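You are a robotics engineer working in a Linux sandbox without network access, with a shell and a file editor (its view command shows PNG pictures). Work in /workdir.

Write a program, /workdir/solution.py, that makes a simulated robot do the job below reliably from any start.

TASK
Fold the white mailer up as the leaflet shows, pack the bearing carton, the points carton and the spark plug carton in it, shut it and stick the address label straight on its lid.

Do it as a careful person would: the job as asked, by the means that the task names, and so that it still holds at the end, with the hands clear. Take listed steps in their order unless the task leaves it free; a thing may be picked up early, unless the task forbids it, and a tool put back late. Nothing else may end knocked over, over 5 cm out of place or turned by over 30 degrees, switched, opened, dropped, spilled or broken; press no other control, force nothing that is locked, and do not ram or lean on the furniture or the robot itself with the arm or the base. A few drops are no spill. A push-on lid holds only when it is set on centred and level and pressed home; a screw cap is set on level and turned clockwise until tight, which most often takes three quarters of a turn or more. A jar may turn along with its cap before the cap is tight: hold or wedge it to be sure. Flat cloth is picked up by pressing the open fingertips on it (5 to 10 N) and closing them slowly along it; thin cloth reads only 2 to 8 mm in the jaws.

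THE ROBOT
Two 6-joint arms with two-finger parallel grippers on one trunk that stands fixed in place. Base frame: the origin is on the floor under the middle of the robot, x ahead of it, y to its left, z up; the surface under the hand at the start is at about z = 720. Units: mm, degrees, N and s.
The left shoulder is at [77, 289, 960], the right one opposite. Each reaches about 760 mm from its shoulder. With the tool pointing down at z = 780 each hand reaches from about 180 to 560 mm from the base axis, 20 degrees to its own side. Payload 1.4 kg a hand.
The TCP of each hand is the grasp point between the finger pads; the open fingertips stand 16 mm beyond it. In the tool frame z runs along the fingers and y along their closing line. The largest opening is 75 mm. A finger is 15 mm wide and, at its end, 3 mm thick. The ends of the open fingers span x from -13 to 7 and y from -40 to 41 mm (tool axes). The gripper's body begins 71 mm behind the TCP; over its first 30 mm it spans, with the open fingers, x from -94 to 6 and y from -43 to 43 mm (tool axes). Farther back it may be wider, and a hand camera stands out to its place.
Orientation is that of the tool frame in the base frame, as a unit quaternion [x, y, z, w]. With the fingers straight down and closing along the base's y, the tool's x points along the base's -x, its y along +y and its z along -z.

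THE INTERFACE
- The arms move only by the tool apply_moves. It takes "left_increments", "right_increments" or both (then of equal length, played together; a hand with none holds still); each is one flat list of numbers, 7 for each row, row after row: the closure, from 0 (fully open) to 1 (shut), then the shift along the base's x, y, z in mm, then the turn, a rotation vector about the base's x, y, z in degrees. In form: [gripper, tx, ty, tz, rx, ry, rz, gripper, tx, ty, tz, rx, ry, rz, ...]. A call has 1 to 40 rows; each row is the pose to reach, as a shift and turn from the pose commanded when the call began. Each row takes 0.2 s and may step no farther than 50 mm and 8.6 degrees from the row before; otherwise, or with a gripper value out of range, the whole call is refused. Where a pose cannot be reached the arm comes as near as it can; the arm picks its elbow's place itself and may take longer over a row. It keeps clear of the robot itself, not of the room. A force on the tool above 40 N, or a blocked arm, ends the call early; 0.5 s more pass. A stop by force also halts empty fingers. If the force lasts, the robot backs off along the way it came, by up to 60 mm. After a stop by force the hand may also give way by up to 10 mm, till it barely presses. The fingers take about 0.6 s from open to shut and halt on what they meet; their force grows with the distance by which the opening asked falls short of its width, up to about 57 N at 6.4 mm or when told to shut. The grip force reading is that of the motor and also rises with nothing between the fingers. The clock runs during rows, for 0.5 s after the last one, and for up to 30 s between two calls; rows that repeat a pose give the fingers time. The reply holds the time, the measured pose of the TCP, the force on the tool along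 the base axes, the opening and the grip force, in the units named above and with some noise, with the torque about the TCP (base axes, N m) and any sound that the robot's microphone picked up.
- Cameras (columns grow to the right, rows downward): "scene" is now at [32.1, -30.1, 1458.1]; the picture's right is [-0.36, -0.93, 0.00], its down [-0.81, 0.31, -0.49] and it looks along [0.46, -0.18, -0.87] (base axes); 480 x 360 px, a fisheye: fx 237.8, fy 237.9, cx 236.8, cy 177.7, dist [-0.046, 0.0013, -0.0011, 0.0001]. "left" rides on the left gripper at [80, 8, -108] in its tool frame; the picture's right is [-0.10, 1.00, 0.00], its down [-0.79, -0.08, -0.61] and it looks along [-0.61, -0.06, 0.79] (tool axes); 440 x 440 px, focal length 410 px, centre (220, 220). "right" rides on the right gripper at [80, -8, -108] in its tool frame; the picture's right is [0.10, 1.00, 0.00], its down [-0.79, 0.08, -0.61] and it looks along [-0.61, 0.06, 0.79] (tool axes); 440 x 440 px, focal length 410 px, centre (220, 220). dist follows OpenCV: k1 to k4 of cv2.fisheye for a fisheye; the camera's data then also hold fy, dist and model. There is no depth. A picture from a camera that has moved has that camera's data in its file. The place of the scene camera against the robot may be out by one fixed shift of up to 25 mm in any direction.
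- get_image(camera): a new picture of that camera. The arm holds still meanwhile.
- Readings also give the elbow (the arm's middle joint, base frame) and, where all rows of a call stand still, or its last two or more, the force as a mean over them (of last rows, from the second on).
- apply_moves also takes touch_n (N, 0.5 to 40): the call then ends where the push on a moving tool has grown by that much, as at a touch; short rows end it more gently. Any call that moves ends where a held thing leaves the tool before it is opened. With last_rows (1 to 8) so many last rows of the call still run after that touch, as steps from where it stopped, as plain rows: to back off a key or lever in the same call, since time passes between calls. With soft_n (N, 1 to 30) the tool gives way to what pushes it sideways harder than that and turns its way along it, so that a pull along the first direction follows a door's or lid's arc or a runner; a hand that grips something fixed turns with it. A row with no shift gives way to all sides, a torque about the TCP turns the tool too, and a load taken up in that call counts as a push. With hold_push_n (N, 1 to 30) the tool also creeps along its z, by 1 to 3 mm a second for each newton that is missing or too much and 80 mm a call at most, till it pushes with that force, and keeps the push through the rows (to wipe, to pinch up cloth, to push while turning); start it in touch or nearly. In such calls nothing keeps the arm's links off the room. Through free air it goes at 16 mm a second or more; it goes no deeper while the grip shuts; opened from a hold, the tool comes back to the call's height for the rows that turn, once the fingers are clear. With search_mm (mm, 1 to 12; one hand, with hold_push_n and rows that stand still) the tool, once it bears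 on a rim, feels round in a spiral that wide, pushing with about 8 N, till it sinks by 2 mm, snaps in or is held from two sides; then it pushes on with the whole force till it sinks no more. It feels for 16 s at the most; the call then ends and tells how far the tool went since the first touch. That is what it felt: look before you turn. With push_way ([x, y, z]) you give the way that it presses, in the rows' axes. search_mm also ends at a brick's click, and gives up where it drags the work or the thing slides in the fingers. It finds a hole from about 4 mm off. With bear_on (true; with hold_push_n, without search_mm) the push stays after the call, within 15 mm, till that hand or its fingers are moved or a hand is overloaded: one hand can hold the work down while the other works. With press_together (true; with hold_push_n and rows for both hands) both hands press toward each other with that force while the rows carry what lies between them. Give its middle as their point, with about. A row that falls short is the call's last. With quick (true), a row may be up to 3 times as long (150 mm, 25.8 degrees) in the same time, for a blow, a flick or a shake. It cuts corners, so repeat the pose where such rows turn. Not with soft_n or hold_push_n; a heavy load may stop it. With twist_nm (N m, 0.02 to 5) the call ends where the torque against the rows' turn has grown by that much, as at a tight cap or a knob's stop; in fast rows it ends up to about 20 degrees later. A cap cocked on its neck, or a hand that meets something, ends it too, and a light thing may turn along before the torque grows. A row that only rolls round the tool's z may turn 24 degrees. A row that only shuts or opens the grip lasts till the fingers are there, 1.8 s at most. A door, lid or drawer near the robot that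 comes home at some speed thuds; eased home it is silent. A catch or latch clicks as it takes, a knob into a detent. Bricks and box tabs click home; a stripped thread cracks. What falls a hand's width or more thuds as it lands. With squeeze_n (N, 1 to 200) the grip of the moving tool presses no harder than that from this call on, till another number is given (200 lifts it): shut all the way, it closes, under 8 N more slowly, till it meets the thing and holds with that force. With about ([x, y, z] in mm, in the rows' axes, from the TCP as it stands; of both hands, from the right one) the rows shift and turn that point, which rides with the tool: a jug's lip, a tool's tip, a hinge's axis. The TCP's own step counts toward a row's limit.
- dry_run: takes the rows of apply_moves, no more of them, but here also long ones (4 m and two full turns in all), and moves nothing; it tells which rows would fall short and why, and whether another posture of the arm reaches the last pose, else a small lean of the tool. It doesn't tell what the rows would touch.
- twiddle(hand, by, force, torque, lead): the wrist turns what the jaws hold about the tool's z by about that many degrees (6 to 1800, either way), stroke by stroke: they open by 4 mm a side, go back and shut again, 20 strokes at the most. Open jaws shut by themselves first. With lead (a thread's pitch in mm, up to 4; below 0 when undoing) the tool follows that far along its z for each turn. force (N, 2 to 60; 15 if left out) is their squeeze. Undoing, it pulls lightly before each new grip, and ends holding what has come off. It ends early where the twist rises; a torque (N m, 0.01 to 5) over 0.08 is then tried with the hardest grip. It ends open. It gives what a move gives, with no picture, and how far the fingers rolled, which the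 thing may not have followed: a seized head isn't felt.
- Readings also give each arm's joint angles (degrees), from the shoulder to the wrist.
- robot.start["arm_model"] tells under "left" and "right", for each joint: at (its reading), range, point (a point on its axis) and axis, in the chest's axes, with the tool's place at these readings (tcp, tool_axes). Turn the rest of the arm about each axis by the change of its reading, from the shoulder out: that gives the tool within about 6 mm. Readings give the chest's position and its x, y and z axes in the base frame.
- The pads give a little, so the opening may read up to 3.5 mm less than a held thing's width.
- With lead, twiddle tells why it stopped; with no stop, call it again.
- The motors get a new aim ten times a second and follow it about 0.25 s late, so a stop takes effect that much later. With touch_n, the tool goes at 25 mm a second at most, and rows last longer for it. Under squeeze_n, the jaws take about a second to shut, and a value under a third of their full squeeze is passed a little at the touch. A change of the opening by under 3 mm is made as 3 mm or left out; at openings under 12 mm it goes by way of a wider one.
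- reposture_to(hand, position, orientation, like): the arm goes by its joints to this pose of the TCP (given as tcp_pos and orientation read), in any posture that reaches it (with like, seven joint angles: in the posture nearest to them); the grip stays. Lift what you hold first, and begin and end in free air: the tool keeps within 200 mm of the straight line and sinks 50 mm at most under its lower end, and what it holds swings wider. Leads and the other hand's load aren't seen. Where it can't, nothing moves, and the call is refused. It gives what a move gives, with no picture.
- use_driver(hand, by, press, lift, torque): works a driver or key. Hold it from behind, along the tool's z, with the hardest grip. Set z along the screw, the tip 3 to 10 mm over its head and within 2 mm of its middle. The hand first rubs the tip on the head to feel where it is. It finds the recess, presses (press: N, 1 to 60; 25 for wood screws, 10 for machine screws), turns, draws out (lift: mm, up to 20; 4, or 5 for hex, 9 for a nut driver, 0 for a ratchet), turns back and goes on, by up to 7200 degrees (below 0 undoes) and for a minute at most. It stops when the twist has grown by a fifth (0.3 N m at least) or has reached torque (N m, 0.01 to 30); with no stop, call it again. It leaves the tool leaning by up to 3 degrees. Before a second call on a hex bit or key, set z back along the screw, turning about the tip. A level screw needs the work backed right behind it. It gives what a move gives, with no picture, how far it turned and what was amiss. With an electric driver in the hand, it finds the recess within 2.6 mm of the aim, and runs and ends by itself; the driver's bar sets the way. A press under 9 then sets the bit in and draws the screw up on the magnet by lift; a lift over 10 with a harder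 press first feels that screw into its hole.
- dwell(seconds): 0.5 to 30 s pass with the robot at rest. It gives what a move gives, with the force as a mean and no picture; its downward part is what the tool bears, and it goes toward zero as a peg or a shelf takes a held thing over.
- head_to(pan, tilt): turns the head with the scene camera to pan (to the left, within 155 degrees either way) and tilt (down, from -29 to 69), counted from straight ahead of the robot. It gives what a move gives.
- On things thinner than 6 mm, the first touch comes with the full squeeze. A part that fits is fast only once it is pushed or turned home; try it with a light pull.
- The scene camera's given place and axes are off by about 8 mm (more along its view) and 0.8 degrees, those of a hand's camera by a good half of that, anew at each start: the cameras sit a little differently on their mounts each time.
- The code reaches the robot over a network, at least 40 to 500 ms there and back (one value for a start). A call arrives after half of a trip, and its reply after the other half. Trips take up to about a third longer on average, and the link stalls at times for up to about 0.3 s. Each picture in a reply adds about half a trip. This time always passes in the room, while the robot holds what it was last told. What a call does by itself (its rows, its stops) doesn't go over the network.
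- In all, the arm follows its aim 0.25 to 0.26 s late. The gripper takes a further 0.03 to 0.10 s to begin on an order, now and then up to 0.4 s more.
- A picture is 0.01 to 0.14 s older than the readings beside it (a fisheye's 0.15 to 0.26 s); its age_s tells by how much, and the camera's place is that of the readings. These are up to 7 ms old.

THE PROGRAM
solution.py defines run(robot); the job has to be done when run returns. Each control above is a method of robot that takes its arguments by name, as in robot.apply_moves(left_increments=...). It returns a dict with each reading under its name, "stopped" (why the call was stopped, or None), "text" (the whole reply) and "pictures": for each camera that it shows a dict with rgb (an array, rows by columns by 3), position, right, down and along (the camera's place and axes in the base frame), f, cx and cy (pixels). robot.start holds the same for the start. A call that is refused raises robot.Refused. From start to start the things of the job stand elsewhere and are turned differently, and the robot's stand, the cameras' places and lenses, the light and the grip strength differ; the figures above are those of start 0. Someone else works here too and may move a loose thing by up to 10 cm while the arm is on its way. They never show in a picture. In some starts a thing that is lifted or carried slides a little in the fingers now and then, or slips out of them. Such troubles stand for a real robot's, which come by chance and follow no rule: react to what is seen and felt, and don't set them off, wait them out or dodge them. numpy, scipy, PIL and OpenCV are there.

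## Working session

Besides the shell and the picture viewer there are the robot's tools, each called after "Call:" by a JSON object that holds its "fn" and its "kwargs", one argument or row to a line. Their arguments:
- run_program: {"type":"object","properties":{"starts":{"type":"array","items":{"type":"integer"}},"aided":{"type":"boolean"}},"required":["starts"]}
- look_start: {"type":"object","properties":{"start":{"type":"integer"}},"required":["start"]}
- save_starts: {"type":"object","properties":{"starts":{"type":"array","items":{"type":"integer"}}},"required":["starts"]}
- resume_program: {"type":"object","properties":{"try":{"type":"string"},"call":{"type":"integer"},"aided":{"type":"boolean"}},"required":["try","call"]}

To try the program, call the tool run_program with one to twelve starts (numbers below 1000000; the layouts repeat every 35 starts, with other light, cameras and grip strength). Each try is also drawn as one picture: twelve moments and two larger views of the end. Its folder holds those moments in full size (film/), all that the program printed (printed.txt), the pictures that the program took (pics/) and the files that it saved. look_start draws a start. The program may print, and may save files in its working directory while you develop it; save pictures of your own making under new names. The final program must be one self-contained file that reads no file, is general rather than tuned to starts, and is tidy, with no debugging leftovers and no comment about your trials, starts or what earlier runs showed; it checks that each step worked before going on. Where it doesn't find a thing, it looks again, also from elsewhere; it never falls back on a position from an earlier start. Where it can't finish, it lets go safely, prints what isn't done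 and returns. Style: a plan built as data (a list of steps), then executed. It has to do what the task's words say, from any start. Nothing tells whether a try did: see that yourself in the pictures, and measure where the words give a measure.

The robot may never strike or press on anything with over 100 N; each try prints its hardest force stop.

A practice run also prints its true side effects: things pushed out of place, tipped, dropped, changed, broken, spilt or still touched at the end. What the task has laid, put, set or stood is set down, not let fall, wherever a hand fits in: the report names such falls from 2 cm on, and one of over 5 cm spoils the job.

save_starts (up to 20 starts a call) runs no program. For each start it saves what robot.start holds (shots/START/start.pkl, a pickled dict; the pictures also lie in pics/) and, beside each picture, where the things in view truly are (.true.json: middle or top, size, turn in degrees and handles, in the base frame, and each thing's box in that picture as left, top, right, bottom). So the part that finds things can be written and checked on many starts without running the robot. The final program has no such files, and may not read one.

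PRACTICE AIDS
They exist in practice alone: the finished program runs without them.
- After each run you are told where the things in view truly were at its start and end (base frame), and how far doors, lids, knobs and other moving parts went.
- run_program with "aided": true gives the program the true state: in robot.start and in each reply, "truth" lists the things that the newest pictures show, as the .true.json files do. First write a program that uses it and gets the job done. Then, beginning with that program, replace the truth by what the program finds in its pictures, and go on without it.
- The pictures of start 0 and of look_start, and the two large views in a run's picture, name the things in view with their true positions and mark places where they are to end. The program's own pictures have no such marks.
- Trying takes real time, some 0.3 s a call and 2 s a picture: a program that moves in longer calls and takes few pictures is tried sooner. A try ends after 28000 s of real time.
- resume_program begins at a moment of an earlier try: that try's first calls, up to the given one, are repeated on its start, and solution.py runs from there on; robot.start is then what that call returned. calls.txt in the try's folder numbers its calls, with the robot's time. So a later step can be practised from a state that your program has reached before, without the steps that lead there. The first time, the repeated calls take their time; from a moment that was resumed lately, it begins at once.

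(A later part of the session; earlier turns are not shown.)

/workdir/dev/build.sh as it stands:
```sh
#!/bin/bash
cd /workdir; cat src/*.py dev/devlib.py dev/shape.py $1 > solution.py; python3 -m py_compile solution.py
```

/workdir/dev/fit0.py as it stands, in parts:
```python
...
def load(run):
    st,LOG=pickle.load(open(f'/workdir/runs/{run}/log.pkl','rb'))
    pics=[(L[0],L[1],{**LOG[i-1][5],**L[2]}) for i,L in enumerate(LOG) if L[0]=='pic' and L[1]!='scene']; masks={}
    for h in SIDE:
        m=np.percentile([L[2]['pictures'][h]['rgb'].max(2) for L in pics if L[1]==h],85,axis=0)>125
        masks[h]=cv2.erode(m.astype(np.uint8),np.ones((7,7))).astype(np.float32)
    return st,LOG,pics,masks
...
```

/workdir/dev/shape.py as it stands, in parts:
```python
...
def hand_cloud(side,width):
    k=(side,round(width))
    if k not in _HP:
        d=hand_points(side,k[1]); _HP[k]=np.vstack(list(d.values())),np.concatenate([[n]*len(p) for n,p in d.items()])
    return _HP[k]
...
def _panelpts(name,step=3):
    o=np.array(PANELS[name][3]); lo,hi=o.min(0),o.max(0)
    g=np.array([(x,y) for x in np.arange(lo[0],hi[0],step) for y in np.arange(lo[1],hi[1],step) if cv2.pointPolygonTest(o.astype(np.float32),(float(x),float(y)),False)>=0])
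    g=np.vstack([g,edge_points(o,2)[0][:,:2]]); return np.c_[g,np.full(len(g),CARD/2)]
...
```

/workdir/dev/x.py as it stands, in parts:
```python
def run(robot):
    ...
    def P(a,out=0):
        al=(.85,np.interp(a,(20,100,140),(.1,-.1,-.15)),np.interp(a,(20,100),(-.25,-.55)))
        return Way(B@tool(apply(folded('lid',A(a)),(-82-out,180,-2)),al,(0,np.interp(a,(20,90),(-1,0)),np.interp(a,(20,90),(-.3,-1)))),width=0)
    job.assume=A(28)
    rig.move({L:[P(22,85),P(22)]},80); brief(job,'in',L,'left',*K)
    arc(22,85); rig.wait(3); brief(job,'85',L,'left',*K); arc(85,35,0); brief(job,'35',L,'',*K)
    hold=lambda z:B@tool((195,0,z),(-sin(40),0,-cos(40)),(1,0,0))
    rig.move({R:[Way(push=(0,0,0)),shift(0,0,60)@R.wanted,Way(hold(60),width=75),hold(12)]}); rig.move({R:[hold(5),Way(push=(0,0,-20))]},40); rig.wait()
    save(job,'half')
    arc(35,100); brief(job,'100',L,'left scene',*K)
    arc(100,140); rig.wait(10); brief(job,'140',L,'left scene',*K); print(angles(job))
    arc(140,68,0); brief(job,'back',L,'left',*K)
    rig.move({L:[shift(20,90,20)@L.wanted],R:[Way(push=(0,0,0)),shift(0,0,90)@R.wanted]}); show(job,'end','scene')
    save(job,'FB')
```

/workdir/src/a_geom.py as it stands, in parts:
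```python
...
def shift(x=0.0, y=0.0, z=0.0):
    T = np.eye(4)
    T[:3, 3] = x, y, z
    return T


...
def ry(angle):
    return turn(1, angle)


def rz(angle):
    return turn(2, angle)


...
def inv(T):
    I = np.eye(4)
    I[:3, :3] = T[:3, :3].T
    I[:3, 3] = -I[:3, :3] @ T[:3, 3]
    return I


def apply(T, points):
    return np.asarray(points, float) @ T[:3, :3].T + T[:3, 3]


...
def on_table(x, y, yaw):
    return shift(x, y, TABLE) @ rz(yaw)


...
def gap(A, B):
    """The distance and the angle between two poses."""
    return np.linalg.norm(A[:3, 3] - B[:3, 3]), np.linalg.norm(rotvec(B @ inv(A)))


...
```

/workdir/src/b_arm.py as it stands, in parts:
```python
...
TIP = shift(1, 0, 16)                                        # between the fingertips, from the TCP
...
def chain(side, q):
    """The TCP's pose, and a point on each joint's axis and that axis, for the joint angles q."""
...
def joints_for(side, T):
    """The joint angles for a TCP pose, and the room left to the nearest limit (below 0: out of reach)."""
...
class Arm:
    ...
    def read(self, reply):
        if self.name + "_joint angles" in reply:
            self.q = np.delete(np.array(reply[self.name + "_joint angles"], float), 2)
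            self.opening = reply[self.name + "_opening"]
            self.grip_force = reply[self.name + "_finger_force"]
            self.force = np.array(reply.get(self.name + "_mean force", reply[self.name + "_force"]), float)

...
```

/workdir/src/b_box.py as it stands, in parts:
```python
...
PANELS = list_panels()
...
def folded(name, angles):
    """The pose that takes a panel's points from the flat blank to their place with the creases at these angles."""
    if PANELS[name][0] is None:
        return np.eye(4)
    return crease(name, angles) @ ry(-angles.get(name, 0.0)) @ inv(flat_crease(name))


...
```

```bash
cd /workdir; cat dev/mock.py dev/shape.py dev/sheet.py; sed -n '/^def run/,$p' runs/031_start18/solution.py; echo ------; sed -n '/^def run/,$p' runs/036_start18/solution.py; cat runs/037_start18/printed.txt
```

```text
"""offline run of solution.py with an ideal robot: reach, hand-hand gaps, panel clearances"""
import sys,os,numpy as np
sys.path.insert(0,'/workdir'); os.makedirs('/tmp/mock',exist_ok=True); os.chdir('/tmp/mock')
G={'__name__':'sol'}; exec(compile(open('/workdir/solution.py').read(),'solution.py','exec'),G); globals().update({k:v for k,v in G.items() if not k.startswith('__')})
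G['MOCK']=True
class R:
    start={}; Refused=Exception
JOB=[None]; _restore=restore
def rs(*a): JOB[0]=_restore(*a); return JOB[0]
G['restore']=rs
def call(s,control,**a):
    for arm in s.arms: arm.q=arm.goal.copy(); arm.opening=arm.width
    return {'stopped':None}
Rig.call=call; Rig.wait=lambda s,seconds=0:None; Rig.settle=lambda s,*a,**k:None
G['brief']=lambda job,label,*a:print('--',label); G['show']=lambda job,label,*a:print('--',label); G['save']=lambda *a:None; G['angles']=lambda job:''; G['now']=lambda *a:0.0
def links(side,q):
    P=chain(side,q)[1]; w=apply(chain(side,q)[0],[-44,0,-166.3])
    return np.vstack([np.linspace(P[2],P[3],16),np.linspace(P[3],P[4],5)])
def cloud(side,q,w,fingers):
    p,n=hand_cloud(side,w); keep=np.ones(len(p),bool) if fingers else ~np.isin(n,('f1','f2'))
    return apply(chain(side,q)[0],p[keep]),n[keep]
def between(qa,wa,qb,wb,fingers):
    a,na=cloud(1,qa,wa,fingers); b,nb=cloud(-1,qb,wb,fingers); la,lb=links(1,qa),links(-1,qb); ta,tb=cKDTree(a),cKDTree(b)
    d,i=ta.query(b,distance_upper_bound=120); j=d.argmin(); out=[(d[j],na[min(i[j],len(a)-1)]+'/'+nb[j])]
    d,i=ta.query(lb); out.append((d.min()-35,na[i[d.argmin()]]+'/link')); d,i=tb.query(la); out.append((d.min()-35,'link/'+nb[i[d.argmin()]]))
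    out.append((cKDTree(la).query(lb)[0].min()-70,'link/link'))
    return min(out)
_send=Rig.send; _move=Rig.move; N=[0]
def move(s,paths,speed=120.0,**o):
    trace={arm:[] for arm in s.arms}; give=Arm.give; before={arm:(arm.goal,arm.aim,arm.width) for arm in s.arms}; sent={}
    def g(arm,q,f): trace[arm].append(q); return give(arm,q,f)
    Arm.give=g; Rig.send=lambda s,aims,**o:sent.update(aims)
    try: _move(s,paths,speed,**o)
    finally: Arm.give=give; Rig.send=_send
    n=max(map(len,sent.values())); N[0]+=1; job=JOB[0]; notes={}; gc=gw=(999,'')
    for k in sorted(set(range(0,n,max(1,n//10)))|{n-1}):
        st=[(trace[a][k],*sent[a][k]) if a in sent else before[a] for a in s.arms]
        true=[x[0]+a.bent(x[0],a.errors) for a,x in zip(s.arms,st)]
        gc=min(gc,between(st[0][1],st[0][2],st[1][1],st[1][2],False)); gw=min(gw,between(true[0],st[0][2],true[1],st[1][2],True))
        for a,x in zip(s.arms,st):
            room=min((x[1]-JOINT_RANGE[:,0]).min(),(JOINT_RANGE[:,1]-x[1]).min(),joints_for(a.side,chain(a.side,x[1])[0])[1])
            if room<6: notes[a.name[0]+' AIMROOM']=min(notes.get(a.name[0]+' AIMROOM',(99,)),(room,str(x[1].round())))
            dq=np.abs(x[1]-x[0]).max(); dp=gap(chain(a.side,x[1])[0],chain(a.side,x[0])[0])[0]
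            if dq>11 or dp>140: notes[a.name[0]+' LOAD']=min(notes.get(a.name[0]+' LOAD',(99,)),(-dq,'%.0fmm'%dp))
            ang=getattr(job,'assume',None)
            if ang is not None:
                for c in clearances(a.side,a.tip_at(x[0]),x[2],ang((k+1)/n) if callable(ang) else ang,job.frame,near=8):
                    key,_,v=c.partition('='); key,_,at=key.partition('@'); key=a.name[0]+' '+key
                    notes[key]=min(notes.get(key,(99,)),(float(v.split()[0]) if v else 0,at))
    for a in sent: a.aim,a.width=sent[a][-1]
    call(s,'')
    t=' '.join(['cmd %.0f %s'%gc]*int(gc[0]<CMD)+['true %.0f %s'%gw]*int(gw[0]<20)+['[%s%s %.0f]'%(k,'@'+v[1] if v[1] else '',v[0]) for k,v in notes.items()])
    if BAD: t+=' UNREACHABLE %s'%BAD; BAD.clear()
    if t: print('  m%d line %d:'%(N[0],sys._getframe(1).f_lineno-L0),t)
_solve=Arm.solve; BAD={}
def solve(arm,tip):
    q,room=_solve(arm,tip)
    if room<1.5 and sys._getframe(1).f_code.co_name=='move' and sys._getframe(1).f_code.co_filename=='solution.py':
        BAD[arm.name]=(round(room),q.round().tolist()); room=2
    return q,room
Arm.solve=solve
Rig.move=move; CMD=float(sys.argv[1]) if len(sys.argv)>1 else 45
L0=G['run'].__code__.co_firstlineno-1
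G['run'](R())
from scipy.spatial import ConvexHull, cKDTree
def _hullpts(v,step=4):
    v=np.array(v,float); h=ConvexHull(v); out=[]
    for a,b,c in v[h.simplices]:
        n=int(max(np.linalg.norm(a-b),np.linalg.norm(a-c),np.linalg.norm(b-c))/step)+1
        i,j=np.meshgrid(np.arange(n+1),np.arange(n+1)); m=i+j<=n
        out.append(a+np.outer(i[m]/n,b-a)+np.outer(j[m]/n,c-a))
    p=np.vstack(out); _,k=np.unique((p/(step*0.7)).round(),axis=0,return_index=True); return np.vstack([p[k],v])
def _box(x,y,z): return [(a,b,c) for a in x for b in y for c in z]
def _cyl(c,r,z): return [(c[0]+r*cos(a),c[1]+r*sin(a),h) for a in range(0,360,30) for h in z]
FINGER=[_hullpts([(-4,0,16.5),(6,0,16.5),(-4,1.5,16.5),(6,1.5,16.5),(6,0,0),(6,6,0),(-13,0,0),(-10,6,0)],2),
        _hullpts([(6,0,0),(6,6,0),(-13,0,0),(-10,6,0),(-30,0,-10),(-50,0,-32),(6,13,-20),(-35,13,-20),(6,0,-57),(6,30,-45),(6,30,-57),(-70,0,-45),(-60,28,-45),(-90,0,-53),(-90,0,-57),(-90,28,-57)])]
FINGER=np.vstack(FINGER)
PLATE=_hullpts(_box((-95,6),(-50,50),(-57,-85)),6); MOTOR=_hullpts(_cyl((-44,0),29,(-85,-195)),7)
def hand_points(side,width):
    cam=_hullpts(_box((76,100),(8*side-14,8*side+14),(-104,-132)),6); stalk=_hullpts(_box((-15,80),(-6,6),(-118,-128)),6)
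    f=FINGER+[0,width/2,0]
    return dict(f1=f,f2=f*[1,-1,1],plate=PLATE,motor=MOTOR,cam=cam,stalk=stalk)
_HP={}
def hand_cloud(side,width):
    k=(side,round(width))
    if k not in _HP:
        d=hand_points(side,k[1]); _HP[k]=np.vstack(list(d.values())),np.concatenate([[n]*len(p) for n,p in d.items()])
    return _HP[k]
def hand_gap(Ta,wa,Tb,wb):
    a,na=hand_cloud(1,wa); b,nb=hand_cloud(-1,wb)
    d,i=cKDTree(apply(Ta,a)).query(apply(Tb,b)); j=d.argmin(); return d[j],na[i[j]],nb[j]
def _panelpts(name,step=3):
    o=np.array(PANELS[name][3]); lo,hi=o.min(0),o.max(0)
    g=np.array([(x,y) for x in np.arange(lo[0],hi[0],step) for y in np.arange(lo[1],hi[1],step) if cv2.pointPolygonTest(o.astype(np.float32),(float(x),float(y)),False)>=0])
    g=np.vstack([g,edge_points(o,2)[0][:,:2]]); return np.c_[g,np.full(len(g),CARD/2)]
_PP={}; TOUCH=set()
def clearances(side,tip,width,ang,B,skip=(),near=12):
    """hand (tip pose in the base frame) against panels, table, deck"""
    if not _PP: _PP.update({n:_panelpts(n) for n in PANELS})
    p,names=hand_cloud(side,width); p=apply(tip@inv(TIP),p); tree=cKDTree(apply(inv(B),p)); out=[]
    for n in PANELS:
        if n in skip: continue
        d,i=tree.query(apply(folded(n,ang),_PP[n]),distance_upper_bound=near+2); j=d.argmin()
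        if d[j]<near:
            along=-apply(inv(tip),p[i[j]])[2]
            if not(along<20 and (abs(folded(n,ang)[2,2])>0.999 or n in TOUCH)): out.append('%s:%s@%.0f=%.0f'%(n,names[i[j]],along,d[j]-1.4))
    body=p[apply(inv(tip),p)[:,2]<-30]
    if body[:,2].min()<TABLE+near: out.append('table=%.0f'%(body[:,2].min()-TABLE))
    q,room=joints_for(side,tip@inv(TIP)); P=chain(side,q)[1]
    if room<10: out.append('ROOM=%.0f q=%s'%(room,q.round()))
    if (P[4][0]<205 and P[4][2]<975) or ((p[:,0]<165)&(p[:,2]>800)&(p[:,2]<920)).any(): out.append('DECK')
    return out
import cv2,glob,sys,os,numpy as np
# contact sheet of the s_*.png of the newest (or given) run: sheet.py [run] [pattern] [first] [last] [size]
run=sys.argv[1] if len(sys.argv)>1 and sys.argv[1]!='-' else os.path.basename(max(glob.glob('/workdir/runs/*'),key=os.path.getmtime))
pat=sys.argv[2] if len(sys.argv)>2 else ''
f=sorted(glob.glob(f'/workdir/runs/{run}/s_*{pat}*.png'),key=lambda x:int(os.path.basename(x).split('_')[1]))
if len(sys.argv)>4: f=f[int(sys.argv[3]):int(sys.argv[4])]
S=int(sys.argv[5]) if len(sys.argv)>5 else 330
ims=[]
for x in f:
    im=cv2.imread(x); im=im[70:270,140:340] if 'scene' in x else im[::-1,::-1]
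    im=cv2.resize(im,(S,S),interpolation=cv2.INTER_CUBIC if 'scene' in x else cv2.INTER_AREA); cv2.putText(im,os.path.basename(x)[2:-4],(3,14),0,.5,(0,255,255),1); ims.append(im)
if os.path.exists('/workdir/v/a.png'): os.remove('/workdir/v/a.png')
if ims:
    n=min(len(ims),1700//S); ims+=[0*ims[0]]*(-len(ims)%n)
    cv2.imwrite('/workdir/v/a.png',np.vstack([np.hstack(ims[i:i+n]) for i in range(0,len(ims),n)]))
print(run,len(f))
def run(robot):
    job=restore(robot,'008_start18','cal')
    rig,L,R,B=job.rig,job.left,job.right,job.frame
    H=B@crease('front',{}); K=('fW',)
    d=9
    def S(a,c=None,z=0):
        chord=np.array([61*cos(a)+d,61*sin(a)-2.8]); al=np.degrees(np.arctan2(chord[1],chord[0])); c=c or np.linalg.norm(chord)
        return H@shift(-d,-45,1.4+z)@ry(-al)@tool((c/2,0,0),(0,0,-1),(0,-1,0))
    def W(D,V,c=70):
        return np.r_[0,0,V-D,np.cross(rotate(H,(-c/2,0,0)),(0,0,-D-V))]
    job.swing({L:S(0,79,60)}); rig.move({L:[S(0,79,8)]}); rig.settle(L)
    rig.move({L:[S(0,79),Way(push=W(18,-5))]},25); brief(job,'down',L,'',*K)
    rig.move({L:[Way(S(0,73),width=66)]},25,squeeze_n=11); rig.send({L:[(L.aim,0)]}); brief(job,'close',L,'left',*K)
    for a in (5,10,15,20,28):
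        rig.move({L:[Way(S(a),push=W(26,3))]},25); brief(job,'%d'%a,L,'',*K)
    rig.wait(8); brief(job,'held',L,'left',*K)
    rig.move({L:[Way(push=W(8,0))]},50); rig.send({L:[(L.aim,75)]},squeeze_n=200); rig.move({L:[Way(push=(0,0,0)),S(20,79,12),S(10,79,60)]},50); brief(job,'off',L,'left',*K)
    hold=lambda z:B@tool((38,55,z),(-sin(42),0,-cos(42)),(1,0,0))
    def P(a,lean=0,e=11,out=0,w=24,s=-45):
        tilt=np.interp(a,(15,70),(30,14)); al=unit((-sin(tilt),lean,-cos(tilt)))
        p=apply(ry(-a),(61,s,-1.4))+e*al if a<90-tilt else apply(ry(-a),(61-e,s,-1.4))
        return H@finger(tool(p+[out,0,0],al,(0,-1,0)),(1,0,0),w)
    F=lambda a:rotate(H@ry(-a),(0,0,3.5))
    job.swing({R:hold(100),L:shift(0,0,60)@P(11,out=16)}); rig.move({R:[Way(hold(15),width=75)],L:[Way(P(11,out=16),width=24)]}); rig.settle(R,L)
    rig.move({R:[hold(6),Way(push=(0,0,-18))]},25)
    rig.move({L:[P(11),Way(P(20),push=F(20))]},30); brief(job,'20',L,'left',*K)
    for A in ((30,40,50,60),(70,80,90,100),(110,120,130,140)):
        rig.move({L:[Way(P(a,min((a-20)/160,.5)),push=F(a)) for a in A]},50); brief(job,'%d'%A[-1],L,'left',*K)
    rig.wait(10); brief(job,'dwell',L,'',*K)
    rig.move({L:[Way(P(a,.5),push=(0,0,0)) for a in range(130,69,-10)]},60); brief(job,'back',L,'left',*K)
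    rig.move({L:[shift(0,0,70)@L.wanted],R:[Way(push=(0,0,0)),shift(0,0,90)@R.wanted]}); show(job,'end','scene')
    save(job,'F')
------
def run(robot):
    job=restore(robot,'033_start18','clear')
    rig,L,R=job.rig,job.left,job.right
    B=job.frame=on_table(432,30,-88); K=('bW','lid','Llidwing')
    job.assume={'front':83}
    straddle(job,L,B@crease('left wing',{}),52.2,-186,-38,1,K=K,top=40,squeeze=8,D=18)
    B=true_frame(job)
    hold=lambda z:B@tool((50,-5,z),(-sin(35),0,-cos(35)),(1,0,0)); TOUCH.add('left wing')
    I=lambda a,*v:np.interp(a,(0,5,20,50,88),v)
    def A(a): return {'front':83,'back':a,'left wing':I(a,17,33,36,32,30),'lid':np.interp(a,(0,15),(0,8))}
    def P(a,out=0):
        e,w,el,sk=I(a,17,28,35,35,35),I(a,24,12,7,7,7),I(a,50,42,30,24,22),I(a,20,17,10,-10,-30)
        T=folded('left wing',A(a)); Lid=folded('lid',A(a)); al=rotate(Lid,(cos(sk)*cos(el),sin(sk),-cos(sk)*sin(el))); n=rotate(Lid,(sin(el),0,cos(el)))
        l=rotate(inv(T),al); p=apply(T,np.array([-144.2,I(a,186,186,190,195,200),0])+e*np.array([l[0],l[1],min(l[2],0)]))
        side=np.cross(n,al); side*=-np.sign(side@T[:3,1])
        return Way(B@finger(tool(p+[-out,0,0],al,side),-n,w-3),width=w)
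    F=lambda a:rotate(B@folded('back',{'back':a}),(0,0,2.3))
    def arc(a0,a1,f=1,speed=70):
        job.assume=lambda s:A(a0+s*(a1-a0))
        rig.move({L:[Way(P(a).tip,P(a).width,F(a)*f) for a in np.linspace(a0,a1,int(abs(a1-a0)/8)+2)[1:]]},speed); job.assume=A(a1)
    job.assume=A(0)
    job.swing({R:hold(100),L:shift(0,0,60)@P(0,out=20).tip}); rig.move({R:[Way(hold(15),width=45)],L:[P(0,out=20)]}); rig.settle(R,L)
    rig.move({R:[hold(6),Way(push=(0,0,-18))]},25); rig.move({L:[P(0)]},30); brief(job,'under',L,'left',*K); save(job,'under')
    arc(0,5,speed=30); brief(job,'5',L,'left',*K)
    arc(5,20,speed=40); brief(job,'20',L,'left',*K)
    arc(20,50); brief(job,'50',L,'left',*K)
    arc(50,88); rig.wait(3); brief(job,'88',L,'left scene',*K)
    arc(88,45,0); brief(job,'45',L,'left',*K)
    out=Way(L.wanted@shift(z=-55),width=20)
    hold=lambda z:B@tool((195,0,z),(-sin(40),0,-cos(40)),(1,0,0))
    def A(a): return {'front':83,'back':a,'left wing':22,'lid':8}
    def P(a,out=0):
        return Way(B@tool(apply(folded('left wing',A(a)),(-115-out,184,-2)),(.8,np.interp(a,(40,100,140),(.05,-.1,-.2)),np.interp(a,(40,100),(-.4,-.55))),(-.5,0,-1)),width=0)
    rig.move({L:[out,P(24,55),P(24)],R:[Way(push=(0,0,0)),shift(0,0,60)@R.wanted,Way(hold(60),width=75),hold(12)]}); rig.move({R:[hold(5),Way(push=(0,0,-20))]},40)
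    save(job,'half')
    arc(24,100); brief(job,'100',L,'left scene',*K)
    arc(100,140); rig.wait(10); brief(job,'140',L,'left scene',*K); print(angles(job))
    arc(140,68,0); brief(job,'back',L,'left',*K)
    rig.move({L:[shift(0,70,30)@L.wanted],R:[Way(push=(0,0,0)),shift(0,0,90)@R.wanted]}); show(job,'end','scene')
    save(job,'FB')
[186] 50 l [-114.   131.1  105.8] F[-1.7  4.4 -1.3] w7 g2 bW=39 Llidwing=42 lid=9  [433,32,721] -87
r [ 48.6 -11.2   2.8] F[ 1.2  1.7 21.6] w45
[191] 88 l [-117.3   43.5  128. ] F[-1.9  6.   1.4] w10 g19 bW=73 Llidwing=48 lid=13  [429,32,721] -85
   [192] STOP stopped in row 14 (left hand): the held thing left the tool; the commanded pose is now the measured one
[195] 45 l [-107.7  136.6  103.1] F[-0.4 -2.5  0.7] w6 g0 bW=43 Llidwing=31 lid=4  [432,24,722] -90
CHECKPOINT half call 197
[201] 100 l [-114.7    9.7  110. ] F[-0.5  2.1 -0.9] w0 g42 bW=35 Llidwing=26  [387,-16,722] -78
[206] 140 l [-114.7  -54.5   61.8] F[-0.2 -0.   0.5] w0 g43  [387,-16,722] -78
LbE=0 LfE=-1 LinW=0 LoutW=0 LWtop=0 RbE=0 RfE=-1 RinW=0 Rlidwing=0 RoutW=0 RWtop=0 | [387, -16, 722] yaw -78 tilt 0
[209] back l [-115.    93.4  119.5] F[ 0.6 -2.7  0.1] w0 g42 bW=35 Llidwing=26 lid=2  [387,-16,722] -78
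[212] end l [-183.9   96.4  150.4] F[ 1.2 -3.2  0.1] w0 r [139.1  79.4 164.2] F[ 0.   0.3 -1.1] w75 | bW=35 LbE=0 Llidwing=26 lid=2 RbE=0 RinW=0 Rlidwing=0 RoutW=0 RWtop=0 tuck=-1 | [387, -16, 722] yaw -78 tilt 0
CHECKPOINT FB call 212
```

```bash
cd /workdir; cat src/c_see.py src/d_cal.py; python3 -c "
import json,glob
f=sorted(glob.glob('shots/18/pics/*scene.true.json'))[0]
for t in json.load(open(f))['things']: print(t)
" | cut -c1-400
```

```text
# ---------------------------------------------------------------- pictures

class View:
    """A picture with the pose of the camera that took it."""

    def __init__(self, picture):
        self.rgb = picture["rgb"].astype(np.float32)
        self.pose = pose_of(picture["position"], picture["right"], picture["down"], picture["along"])
        self.focal = np.array([picture["f"], picture.get("fy", picture["f"])])
        self.centre = np.array([picture["cx"], picture["cy"]]) - 0.5
        self.fisheye = picture.get("dist")
        self.free = np.ones(self.rgb.shape[:2], np.float32)     # 0 where the hand hides the room

    def project(self, points, pose=None):
        p = apply(inv(self.pose if pose is None else pose), points)
        if self.fisheye is None:
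            return p[..., :2] / np.maximum(p[..., 2:], 1e-3) * self.focal + self.centre
        radius = np.maximum(np.hypot(p[..., 0], p[..., 1]), 1e-9)
        angle = np.arctan2(radius, p[..., 2])
        bent = angle * np.polyval([*self.fisheye[::-1], 1], angle ** 2)
        return p[..., :2] * (bent / radius)[..., None] * self.focal + self.centre

    def plan(self, frame, xs, ys, image=None):
        """The picture as seen square on to the plane z = 0 of frame: rows run along ys, columns along xs."""
        x, y = np.meshgrid(xs, ys)
        uv = self.project(apply(frame, np.stack([x, y, 0 * x], -1))).astype(np.float32)
        return cv2.remap(self.rgb if image is None else image, uv[..., 0], uv[..., 1], cv2.INTER_LINEAR)


def sample(image, uv):
    return map_coordinates(image, [uv[..., 1], uv[..., 0]], order=1, cval=0.0)


def blur(image, sigma):
    return cv2.GaussianBlur(np.asarray(image, np.float32), (0, 0), sigma)


def edge_points(polygon, step=4.0, closed=True):
    """Points along a counter-clockwise outline in the plane z = 0, and the outward normals there."""
    polygon = np.asarray(polygon, float)
    points, normals = [], []
    for a, b in zip(polygon if closed else polygon[:-1], np.roll(polygon, -1, 0)):
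        count = int(np.linalg.norm(b - a) / step)
        for s in (np.arange(count) + 0.5) / max(count, 1):
            points.append([*(a + s * (b - a)), 0])
            normals.append([*unit([(b - a)[1], (a - b)[0]]), 0])
    return np.array(points), np.array(normals)


BLANK = mirrored([
    (0, -111.5), (4, -112.3), (7.2, -114.5), (9.3, -118), (10, -122.3), (99.5, -122.3), (100, -120.5), (133, -118),
    (157.6, -104.1), (157.6, -68), (153.7, -64.3), (153.7, -63.3), (165, -63.3), (165, -59), (230.3, -56), (230.3, -44),
    (233, -43), (233, -22), (230.3, -21), (230.3, 21), (233, 22), (233, 43), (230.3, 44), (230.3, 56), (165, 59.2),
    (165, 63.3), (153.7, 63.3), (153.7, 64.3), (157.6, 68), (157.6, 104.3), (133, 118.7), (101, 120.8), (100, 122.4),
    (97, 123.5), (101, 126.7), (109, 130.6), (115.3, 135.3), (121.7, 141.5), (133.6, 157), (144.2, 176), (144.2, 217.7),
    (94, 235.2), (93.5, 242.5), (87.8, 242.5), (87.8, 277), (86.3, 283.5), (82, 290), (76, 294.8), (68, 297.3), (0, 297.3)])
SLOTS = [[(x - 1.9, y - 12.3), (x - 1.9, y + 12.3), (x + 1.9, y + 12.3), (x + 1.9, y - 12.3)]
         for x in (-96.5, 96.5) for y in (-32, 32)]
BLANK_EDGE, BLANK_NORMAL = (np.vstack(part) for part in zip(*map(edge_points, [BLANK] + SLOTS)))
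BLANK_EDGE[:, 2] = CARD


def whiteness(view):
    """About 1 on white card and about 0.3 on the table."""
    blue = blur(view.rgb[..., 2], 0.7)
    return blue / np.percentile(blue[view.free > 0], 90 if view.fisheye is None else 95)


def find_edges(view, image, points, normals, reach, least=0.15, pose=None):
    """Seeks, across each model edge, the steepest outward fall of image: which are found, where, and the way across."""
    uv = view.project(points, pose)
    across = unit(view.project(points + normals[0], pose) - uv + 1e-9)
    along = unit(view.project(points + normals[1], pose) - uv + 1e-9)
    across = unit(across - along * (across * along).sum(1, keepdims=True) + 1e-9)
    steps = np.arange(-reach - 1, reach + 1.01, 0.25)
    line = uv[:, None] + across[:, None] * steps[:, None]
    profile = sample(image, line)
    fall = profile[:, :-8] - profile[:, 8:]
    best = fall.argmax(1)
    found = (fall.max(1) > least) & (sample(view.free, line).min(1) > 0.99) & (best > 0) & (best < fall.shape[1] - 1)
    return found, uv + across * steps[4:-4][best][:, None], across


def fit_edges(view, image, model, x, spread, reaches, least=0.15):
    """Fits the parameters x of model(x) -> (points, (normals, tangents)) to the edges in a picture.

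    Gives the parameters, the information on them and the share of the visible edge that fits.
    """
    prior = np.array(x, float)
    for reach in reaches:
        points, normals = model(x)
        found, seen, across = find_edges(view, image, points, normals, reach, least)
        if found.sum() < 12:
            return prior, np.zeros((len(x), len(x))), 0.0

        def misses(x):
            return ((view.project(model(x)[0][found]) - seen[found]) * across[found]).sum(1)

        for _ in range(3):
            miss = misses(x)
            slope = np.array([misses(x + d) - miss for d in np.eye(len(x)) * 0.01]).T / 0.01
            weight = 1 / (1 + (miss / (0.25 * reach)) ** 2)
            information = slope.T @ (weight[:, None] * slope)
            x = x - np.linalg.solve(information + np.diag(spread ** -2.0),
                                    slope.T @ (weight * miss) + (x - prior) / spread ** 2)
    visible = sample(view.free, view.project(model(x)[0])) > 0.99
    return x, information, (np.abs(misses(x)) < 1).sum() / max(visible.sum(), 1)


def blank_model(frame_of):
    def model(x):
        T = frame_of(x)
        return apply(T, BLANK_EDGE), (rotate(T, BLANK_NORMAL), rotate(T, np.cross(UP, BLANK_NORMAL)))
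    return model


def find_blank(view):
    """The flat blank's frame from a scene picture, and the share of its outline that is seen there."""
    pitch = 5.0
    xs, ys = np.arange(-150, 1101, pitch), np.arange(-650, 751, pitch)
    white = whiteness(view)
    plan = view.plan(shift(z=TABLE), xs, ys, np.clip((white - 0.45) * 6, 0, 1))
    half, best = 66, (-np.inf,)
    for yaw in range(-180, 180, 4):
        inside = np.zeros((2 * half + 1,) * 2, np.float32)
        corners = np.array(BLANK) @ rz(yaw)[:2, :2].T / pitch + half
        cv2.fillPoly(inside, [np.round(corners * 8).astype(np.int32)], 1.0, shift=3)
        scores = cv2.matchTemplate(plan, blur(inside, 0.8) - blur(inside, 3), cv2.TM_CCORR)
        _, score, _, (i, j) = cv2.minMaxLoc(scores)
        best = max(best, (score, xs[i + half], ys[j + half], yaw))
    x, _, share = fit_edges(view, white, blank_model(lambda x: on_table(*x)), np.array(best[1:], float),
                            np.array([20.0, 20, 5]), (5, 4, 3, 3))
    return on_table(*x), share


def match_blank(view, frame, search):
    """Where the blank seems to lie for this view's camera pose: its frame, the information on it, the share seen."""
    white = whiteness(view)
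    pivot = view.pose[:3, 3] + view.pose[:3, 2] * (TABLE - view.pose[2, 3]) / min(view.pose[2, 2], -0.5)
    frame_of = lambda x: shift(*pivot) @ nudge(x) @ shift(*-pivot) @ frame
    x, best = np.zeros(6), -np.inf
    soft = blur(np.clip((white - 0.45) * 5, 0, 1), 2)
    grid = np.arange(-search, search + 1, 3.0)
    shifts = np.array([(a, b, 0) for a in grid for b in grid])
    for yaw in np.arange(-int(search / 7.5), int(search / 7.5) + 1) * 1.5:
        points, (normals, _) = blank_model(frame_of)(np.r_[np.zeros(5), yaw])
        outer, inner = (view.project((points + d * normals)[::3] + shifts[:, None]) for d in (3, -3))
        scores = ((sample(soft, inner) - sample(soft, outer)) * sample(view.free, outer) * sample(view.free, inner)).sum(1)
        if scores.max() > best:
            best, x = scores.max(), np.r_[shifts[scores.argmax()], 0, 0, yaw]
    reaches = (14, 10, 7, 5, 3, 2, 2) if view.fisheye is None else (4, 3, 3, 2, 2)
    x, _, _ = fit_edges(view, white, blank_model(frame_of), x, np.array([50.0, 50, 30, 8, 8, 8]), reaches)
    frame = frame_of(x)
    _, information, share = fit_edges(view, white, blank_model(lambda x: frame @ nudge(x)), np.zeros(6), np.ones(6), (2,))
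    return frame, information, share


# ---------------------------------------------------------------- calibration

class Survey:
    """Works out the errors of the arms and cameras from pictures of the flat blank."""

    def __init__(self, arms):
        self.arms = arms
        self.places = []            # x, y and yaw of the blank, each time that it has lain still
        self.sightings = []
        self.tips = {}              # where each hand's camera shows its open fingertips
        self.scene_error = np.zeros(6)

    def add(self, arm, view, given, frame, information):
        """Notes a sighting by an arm's camera, or by the scene camera, whose pose is read as given."""
        slack = np.diag([0.5, 0.5, 0.5, 0.15, 0.15, 0.15]) ** 2
        weight = np.linalg.cholesky(np.linalg.inv(np.linalg.inv(information + 1e-4 * np.eye(6)) + slack)).T
        self.sightings.append((arm, given, inv(view.pose) @ frame, weight, len(self.places) - 1))

    def solve(self):
        count = len(ARM_MEAN)
        for_arm = {arm: slice(k * count, (k + 1) * count) for k, arm in enumerate(self.arms)}
        scene, places = slice(2 * count, 2 * count + 6), slice(2 * count + 6, None)
        mean = np.r_[ARM_MEAN, ARM_MEAN, np.zeros(6)]
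        spread = np.r_[ARM_SPREAD, ARM_SPREAD, 14, 14, 16, 0.8, 0.8, 0.8]

        def misses(x, sighting):
            arm, given, seen, weight, place = sighting
            camera = given @ nudge(x[scene]) if arm is None else arm.camera(given, x[for_arm[arm]])
            T = inv(camera @ seen) @ on_table(*x[places][3 * place:3 * place + 3])
            return weight @ np.r_[T[:3, 3], rotvec(T)]

        def tip_misses(x, arm):
            view, pixels = self.tips[arm]
            return (view.project(OPEN_TIPS, arm.lens @ nudge(x[for_arm[arm]][MOUNT])) - pixels).ravel() / 1.2

        x = np.r_[self.arms[0].errors, self.arms[1].errors, self.scene_error, np.ravel(self.places)]
        index = np.arange(len(x))
        terms = [(misses, s, np.r_[index[scene if s[0] is None else for_arm[s[0]]], index[places][3 * s[4]:3 * s[4] + 3]])
                 for s in self.sightings] + [(tip_misses, arm, index[for_arm[arm]][MOUNT]) for arm in self.tips]
        for _ in range(3):
            normal = np.diag(np.r_[spread ** -2.0, np.full(len(x) - len(spread), 1e-6)])
            gradient = np.r_[(x[:len(mean)] - mean) / spread ** 2, np.zeros(len(x) - len(spread))]
            sizes = []
            for function, item, used in terms:
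                miss = function(x, item)
                slope = np.array([function(x + 0.01 * (index == k), item) - miss for k in used]).T / 0.01
                weight = 1 / np.sqrt(1 + miss @ miss / 25)
                normal[np.ix_(used, used)] += weight * slope.T @ slope
                gradient[used] += weight * slope.T @ miss
                sizes.append(np.linalg.norm(miss))
            x = x - np.linalg.solve(normal, gradient)
        for arm in self.arms:
            arm.errors = x[for_arm[arm]]
        self.scene_error, self.places = x[scene], list(x[places].reshape(-1, 3))
        return np.array(sizes)


def find_tips(views):
    """The pixels of the two fingertips, from pictures of one hand's camera with its fingers open."""
    bright = blur(np.max([v.rgb[..., 0] / np.percentile(v.rgb[..., 0], 90) for v in views], 0), 0.7)
    dark = cv2.morphologyEx((bright < 0.62).astype(np.uint8), cv2.MORPH_OPEN, np.ones((3, 3)))
    labels = cv2.connectedComponents(dark)[1]
    hand = (dark > 0) & np.isin(labels, labels[-40])
    tips = []
    for first in (0, hand.shape[1] // 2):
        rows, columns = np.nonzero(hand[:, first:first + hand.shape[1] // 2])
        tips.append([first + columns[rows <= rows.min() + 3].mean(), rows.min() - 0.5])
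    return np.array(tips), hand


OPEN_TIPS = np.array([[5.5, -39.5, 16], [5.5, 39.5, 16]])


{'name': 'white mailer', 'centre': [434.0, 31.0, 721.0], 'size': [206.0, 123.0, 3.0], 'yaw': -88.0, 'tilt': 0, 'foot_top_z': [720.0, 723.0], 'box': [210, 128, 271, 164]}
{'name': 'bearing carton', 'centre': [612.0, 225.0, 729.0], 'size': [52.0, 52.0, 18.0], 'yaw': 66.0, 'tilt': 0, 'foot_top_z': [720.0, 738.0], 'box': [187, 92, 206, 110]}
{'name': 'white mailer inside', 'top': [438.0, 31.0, 723.0], 'size': [162.0, 96.0], 'yaw': -88.0}
{'name': 'points carton', 'centre': [446.0, -271.0, 730.0], 'size': [60.0, 40.0, 20.0], 'yaw': -70.0, 'tilt': 0, 'foot_top_z': [720.0, 740.0], 'box': [322, 147, 335, 160]}
{'name': 'spark plug carton', 'centre': [565.0, 334.0, 732.0], 'size': [88.0, 24.0, 24.0], 'yaw': -166.0, 'tilt': 0, 'foot_top_z': [720.0, 744.0], 'box': [163, 98, 172, 120]}
{'name': 'address label', 'centre': [598.0, -321.0, 795.0], 'size': [60.0, 90.0, 0.0], 'yaw': -72.0, 'tilt': 0, 'foot_top_z': [794.0, 796.0], 'box': [329, 100, 351, 123]}
{'name': 'white mailer right front ear', 'centre': [347.0, -100.0, 721.0], 'handles': [[352.0, -121.0, 721.0]], 'moves': 'turns', 'axis': [-1.0, -0.03, 0.0], 'pivot': [344.0, -72.0, 721.0], 'now': -0.0, 'shut_open': [90.0, 0.0], 'box': [269, 165, 287, 182]}
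{'name': 'white mailer front wall', 'centre': [342.0, 28.0, 721.0], 'moves': 'turns', 'axis': [-0.03, 1.0, 0.0], 'pivot': [372.0, 29.0, 721.0], 'now': 0.0, 'shut_open': [90.0, 0.0], 'box': [208, 159, 269, 182]}
{'name': 'white mailer right outer wall', 'centre': [438.0, -103.0, 721.0], 'moves': 'turns', 'axis': [-1.0, -0.03, 0.0], 'pivot': [437.0, -73.0, 721.0], 'now': 0.0, 'shut_open': [90.0, 0.0], 'box': [270, 133, 289, 167]}
{'name': 'white mailer right wall top', 'centre': [439.0, -137.0, 721.0], 'moves': 'turns', 'axis': [-1.0, -0.03, 0.0], 'pivot': [439.0, -134.0, 721.0], 'now': 0.0, 'shut_open': [90.0, 0.0], 'box': [288, 144, 291, 166]}
{'name': 'white mailer right inner wall', 'centre': [440.0, -171.0, 721.0], 'handles': [[441.0, -193.0, 721.0]], 'moves': 'turns', 'axis': [-1.0, -0.03, 0.0], 'pivot': [439.0, -140.0, 721.0], 'now': 0.0, 'shut_open': [90.0, 0.0], 'box': [290, 146, 307, 167]}
{'name': 'white mailer left front ear', 'centre': [339.0, 155.0, 721.0], 'handles': [[343.0, 177.0, 721.0]], 'moves': 'turns', 'axis': [1.0, 0.03, 0.0], 'pivot': [338.0, 128.0, 721.0], 'now': -0.0, 'shut_open': [90.0, 0.0], 'box': [192, 159, 210, 175]}
{'name': 'white mailer right back ear', 'centre': [529.0, -94.0, 721.0], 'handles': [[525.0, -116.0, 721.0]], 'moves': 'turns', 'axis': [-1.0, -0.03, 0.0], 'pivot': [530.0, -66.0, 721.0], 'now': 0.0, 'shut_open': [90.0, 0.0]}
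{'name': 'white mailer left inner wall', 'centre': [428.0, 232.0, 721.0], 'handles': [[427.0, 254.0, 721.0]], 'moves': 'turns', 'axis': [1.0, 0.03, 0.0], 'pivot': [429.0, 202.0, 721.0], 'now': 0.0, 'shut_open': [90.0, 0.0], 'box': [174, 127, 196, 158]}
{'name': 'white mailer back wall', 'centre': [526.0, 33.0, 721.0], 'moves': 'turns', 'axis': [0.03, -1.0, 0.0], 'pivot': [495.0, 32.0, 721.0], 'now': -0.0, 'shut_open': [90.0, 0.0], 'box': [215, 115, 266, 133]}
{'name': 'white mailer left outer wall', 'centre': [430.0, 164.0, 721.0], 'moves': 'turns', 'axis': [1.0, 0.03, 0.0], 'pivot': [431.0, 134.0, 721.0], 'now': 0.0, 'shut_open': [90.0, 0.0], 'box': [191, 127, 214, 160]}
```

View /workdir/start0/pics/000_scene.png

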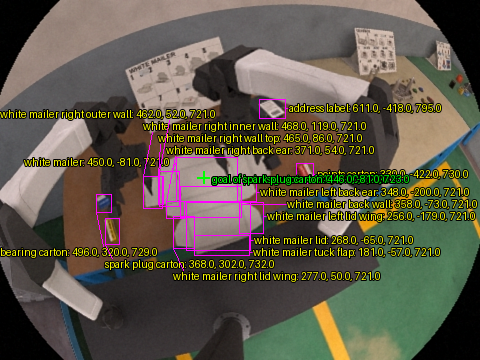

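```bash
cd /workdir; python3 - <<'E'
s=open('dev/x.py').read()
s=s.replace("al=(.85,np.interp(a,(20,100,140),(.1,-.1,-.15)),np.interp(a,(20,100),(-.25,-.55)))","al=(.85,np.interp(a,(20,60,100,140),(.4,.15,-.1,-.15)),np.interp(a,(20,100),(-.25,-.55)))")
s=s.replace("(-82-out,180,-2))","(-80-out,172-out*.3,-2))")
s=s.replace("shift(20,90,20)@L.wanted","shift(-10,100,10)@L.wanted")
open('dev/x.py','w').write(s)
E
dev/build.sh dev/x.py; python3 dev/mock.py
```

```text
  m1 line 17: [l left wing:f1@23 -1]
  m2 line 17: [l left wing:f1@25 -1]
  m3 line 17: [l left wing:f2@27 -1]
-- 65
-- out
  m6 line 25: [l table 3] [l left inner:cam@120 4] [l left wing:f2@22 -1]
-- in
  m7 line 17: [l left wing:f1@39 -1] [l left wing:f2@32 -1] [l tuck:f2@46 3] [l lid:f2@39 -1]
-- 85
  m8 line 17: [l tuck:f2@44 3] [l left wing:f2@20 -1] [l lid:f2@29 -1]
-- 35
  m9 line 28: [l left wing:f2@64 -1]
  m10 line 28: [l left wing:f2@64 -1]
  m11 line 17: [l left wing:f2@26 -1] [l left wing:f1@55 -1] [l left wing:plate@73 1]
-- 100
-- 140

  m13 line 17: [l left wing:plate@73 -1] [l left wing:f2@29 -1] [l lid:f2@24 -1] [l tuck:f2@46 6]
-- back
  m14 line 33: [l left wing:f2@35 -1]
-- end
```

```bash
cd /workdir; cat > dev/scan.py <<'E'
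"""offline: which tool orientations clear the mailer, the table and the joint limits at given contact points (mailer frame)"""
import sys,glob,numpy as np
from scipy.ndimage import distance_transform_edt
for f in ['a_geom','b_arm','b_box']: exec(open(f'/workdir/src/{f}.py').read())
exec(open('/workdir/src/c_see.py').read()); exec(open('/workdir/dev/shape.py').read())
np.set_printoptions(precision=1,suppress=True,linewidth=200)
LO=np.array([-330,-230,-5.]); VOX=2.5; SH=(264,230,130)
PP={n:_panelpts(n,2) for n in PANELS}
def field(ang,extra=None,skip=()):
    g=np.ones(SH,bool)
    pts=[apply(folded(n,ang),PP[n]) for n in PANELS if n not in skip]+([extra] if extra is not None else [])
    i=np.round((np.vstack(pts)-LO)/VOX).astype(int); i=i[(i>=0).all(1)&(i<SH).all(1)]; g[tuple(i.T)]=False
    return (distance_transform_edt(g)*VOX-1.4).astype(np.float32)
def ori(az,el,roll):
    """fingers point toward azimuth az (mailer frame), el below level; roll 0 = camera up/forward"""
    return rz(az)@ry(90+el)@rz(180+roll)
def thin(p,step):
    _,k=np.unique((p/step).round(),axis=0,return_index=True); return p[k]
def cloud(side,w):
    p,n=hand_cloud(side,w); p=apply(inv(TIP),p); return np.vstack([thin(p[p[:,2]>-45],3),thin(p[p[:,2]<=-45],8)]).astype(np.float32)
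GRID=[(az,el,r) for el in range(0,91,10) for az in (range(-180,180,10 if el<60 else 20 if el<80 else 30) if el<90 else [0]) for r in range(-180,180,15)]
def scores(side,B,point,ang,w=0,off=(0,0,0),grid=GRID,extra=None,free=14,skip=(),push=None,ok=None):
    F=field(ang,extra,skip); p=cloud(side,w); p=p[p[:,2]<-free]; need=np.minimum(-p[:,2]*0.12,8); out=np.full(len(grid),-99.)
    for k,g in enumerate(grid):
        O=ori(*g)
        if ok and not ok(O): continue
        T=shift(*point)@O@shift(*(off(O) if callable(off) else off))
        q,room=joints_for(side,B@T@inv(TIP))
        if room<5: continue
        P=chain(side,q)[1]; h=apply(T,p); hb=apply(B,h)
        if (P[4][0]<205 and P[4][2]<975) or ((hb[:,0]<165)&(hb[:,2]>800)&(hb[:,2]<920)).any(): continue
        i=np.clip(np.round((h-LO)/VOX).astype(int),0,np.array(SH)-1)
        out[k]=min((np.minimum(F[tuple(i.T)],h[:,2])-need).min()+5,(room-5)/2)
    return out
def best(s,grid=GRID,n=6,sep=35):
    got=[]
    for k in np.argsort(-s):
        if s[k]<-8 or len(got)==n: break
        if all(gap(ori(*grid[k]),ori(*g))[1]>sep for g,_ in got): got.append((grid[k],round(float(s[k]),1)))
    return got
def path(S,grid=GRID,step=22,cost=0.01):
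    """the orientation sequence with the best worst score"""
    Q=Rotation.from_matrix(np.array([ori(*g)[:3,:3] for g in grid])).as_quat(); idx=[np.nonzero(s>-6)[0] for s in S]
    if min(map(len,idx))==0: return None
    c=np.exp(-S[0][idx[0]]/2); back=[]
    for a,b,s in zip(idx,idx[1:],S[1:]):
        d=2*np.degrees(np.arccos(np.clip(np.abs(Q[a]@Q[b].T),0,1))); m=c[:,None]+cost*(d/10)**2+1e3*(d>step); back.append(m.argmin(0)); c=m.min(0)+np.exp(-s[b]/2)
    j=[c.argmin()]
    for bk in back[::-1]: j.append(bk[j[-1]])
    return [(grid[i[k]],round(float(s[i[k]]),1)) for i,k,s in zip(idx,j[::-1],S)]
E
cat > /tmp/s1.py <<'E'
exec(open('/workdir/dev/scan.py').read())
import time; t=time.time()
B=on_table(430,30,-90)
G=[g for g in GRID if -70<=g[0]<=70 or g[1]>=70]
for x in (-84,-104):
  S=[]
  for a in (35,60,85,110,140):
    A={'front':83,'back':a,'lid':2 if a==35 else 11,'left wing':26}
    p=apply(folded('lid' if x>-92 else 'left wing',A),(x,185,-3))
    S.append(scores(1,B,p,A,grid=G)); print(x,a,p,best(S[-1],G,4))
  print(path(S,G,30),best(np.min(S,0),G,3),time.time()-t)
E
python3 /tmp/s1.py
```

```text
-84 35 [-84.  164.   70.5] [((70, 50, -105), 9.2), ((70, 50, -180), 8.8), ((120, 70, 135), 8.8), ((120, 70, -30), 7.8)]
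-84 60 [-84.  116.5 111.9] [((70, 20, -135), 7.3), ((70, 20, -90), 7.3), ((70, 20, -180), 6.9), ((50, 50, -90), 3.7)]
-84 85 [-84.   64.6 124.8] [((-10, 40, 75), 5.0), ((70, 20, -90), 4.8), ((70, 20, -135), 4.4), ((-10, 30, 120), 3.9)]
-84 110 [-84.   12.2 114.6] [((-20, 60, -15), 10.0), ((-20, 60, 165), 9.8), ((-10, 40, 90), 9.2), ((-20, 60, 30), 8.8)]
-84 140 [-84.  -37.8  74.7] [((-30, 80, 0), 16.5), ((-30, 80, 150), 16.3), ((-20, 70, 120), 16.3), ((0, 90, 90), 16.1)]
[((70, 50, 150), 7.5), ((30, 50, 120), -1.6), ((-10, 40, 90), 4.2), ((-10, 40, 90), 9.2), ((-10, 40, 90), 11.0)] [((40, 70, 45), -1.8), ((10, 20, 165), -1.8), ((70, 40, 105), -1.9)] 6.08729362487793
-104 35 [-104.7  160.6   75. ] [((120, 70, -30), 8.0), ((80, 70, -105), 7.3), ((80, 70, -150), 6.2), ((70, 50, 165), 5.2)]
-104 60 [-104.7  111.1  113.8] [((70, 40, -75), 4.2), ((70, 20, -180), 4.2), ((70, 20, -105), 4.2), ((0, 30, 60), 3.7)]
-104 85 [-104.7   59.   124.2] [((-10, 30, -15), 7.3), ((0, 30, 90), 7.3), ((-10, 40, 30), 6.8), ((-10, 30, 165), 6.1)]
-104 110 [-104.7    7.3  111.6] [((-10, 50, 75), 13.1), ((-20, 60, -15), 12.0), ((-10, 40, 120), 12.0), ((-10, 50, 165), 11.2)]
-104 140 [-104.7  -40.5   69.8] [((-20, 60, 30), 18.1), ((-20, 60, 120), 17.4), ((-20, 60, 75), 16.9), ((-20, 60, 165), 16.5)]
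[((10, 0, 90), -0.2), ((10, 10, 75), 2.8), ((0, 20, 75), 6.5), ((0, 30, 75), 9.2), ((0, 30, 75), 11.5)] [((10, 10, 90), -1.0), ((10, 20, -180), -1.1), ((40, 40, 120), -1.3)] 11.81989073753357
```

```bash
cd /workdir; cat > /tmp/s1.py <<'E'
exec(open('/workdir/dev/scan.py').read())
B=on_table(430,30,-90)
G=[g for g in GRID if -70<=g[0]<=70 or g[1]>=70]
for x,y in ((-84,185),(-84,215),(-104,200)):
  S=[]
  for a in (35,50,70,90,115,140):
    A={'front':83,'back':a,'lid':2 if a==35 else 11,'left wing':26}
    T=folded('lid' if x>-92 else 'left wing',A); p=apply(T,(x,y,-4))
    S.append(scores(1,B,p,A,grid=G,ok=lambda O:O[:3,2]@T[:3,2]>-0.1)); print(x,a,p,best(S[-1],G,3))
  print(path(S,G,30))
E
python3 /tmp/s1.py
```

```text
-84 35 [-84.  164.6  69.7] []
-84 50 [-84.  135.7 100.2] [((0, 10, 150), -1.7), ((0, 10, 15), -1.8), ((0, 10, -150), -3.1)]
-84 70 [-84.   97.5 119.6] [((0, 20, 90), 3.3), ((0, 10, 45), 1.3), ((-10, 30, 0), -0.8)]
-84 90 [-84.   54.9 124.8] [((-10, 40, 75), 6.7), ((-20, 50, -30), 6.1), ((-10, 30, 165), 5.4)]
-84 115 [-84.    3.3 110.4] [((-20, 60, 0), 11.6), ((-20, 70, 150), 11.6), ((0, 70, 75), 10.7)]
-84 140 [-84.  -37.3  75.6] [((-20, 70, 165), 17.7), ((-20, 70, 90), 16.9), ((-30, 80, 30), 16.5)]
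None
-84 35 [-84.  188.6  87.7] []
-84 50 [-84.  150.3 126.4] [((0, 10, -165), -1.3), ((0, 10, 0), -1.8)]
-84 70 [-84.  102.1 149.2] [((0, 20, 75), 3.7), ((-10, 30, -15), 1.3), ((0, 10, 120), 0.8)]
-84 90 [-84.   49.1 154.2] [((-10, 30, 15), 5.4), ((-10, 30, 150), 5.4), ((0, 20, 90), 5.2)]
-84 115 [-84.  -14.3 134.7] [((-20, 70, 0), 11.4), ((-10, 30, 105), 11.0), ((-20, 70, 165), 10.9)]
-84 140 [-84.  -63.5  90.2] [((-30, 80, 15), 17.6), ((-20, 70, 105), 17.5), ((-20, 70, 150), 17.5)]
None
-104 35 [-105.2  173.1   83.4] [((10, 10, 60), 1.1), ((10, 0, 105), 0.4), ((10, 10, 150), -0.2)]
-104 50 [-105.2  137.9  116.1] [((10, 10, 60), 2.7), ((0, 10, -15), 1.5), ((10, 0, 105), 0.3)]
-104 70 [-105.2   94.1  135.3] [((0, 20, 60), 6.5), ((0, 20, 105), 4.1), ((-10, 30, -30), 2.5)]
-104 90 [-105.2   46.3  138.4] [((0, 30, 90), 9.6), ((-10, 40, -15), 8.9), ((-10, 40, 165), 8.4)]
-104 115 [-105.2  -10.2  119.1] [((-10, 50, 75), 14.1), ((-10, 40, 15), 13.5), ((-10, 40, 150), 13.4)]
-104 140 [-105.2  -53.2   77.8] [((-20, 60, 0), 19.1), ((-10, 50, 150), 18.3), ((-20, 70, 60), 18.3)]
[((10, 10, 60), 1.1), ((10, 10, 60), 2.7), ((0, 20, 60), 6.5), ((0, 30, 60), 8.4), ((0, 30, 60), 10.3), ((0, 30, 60), 11.5)]
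```

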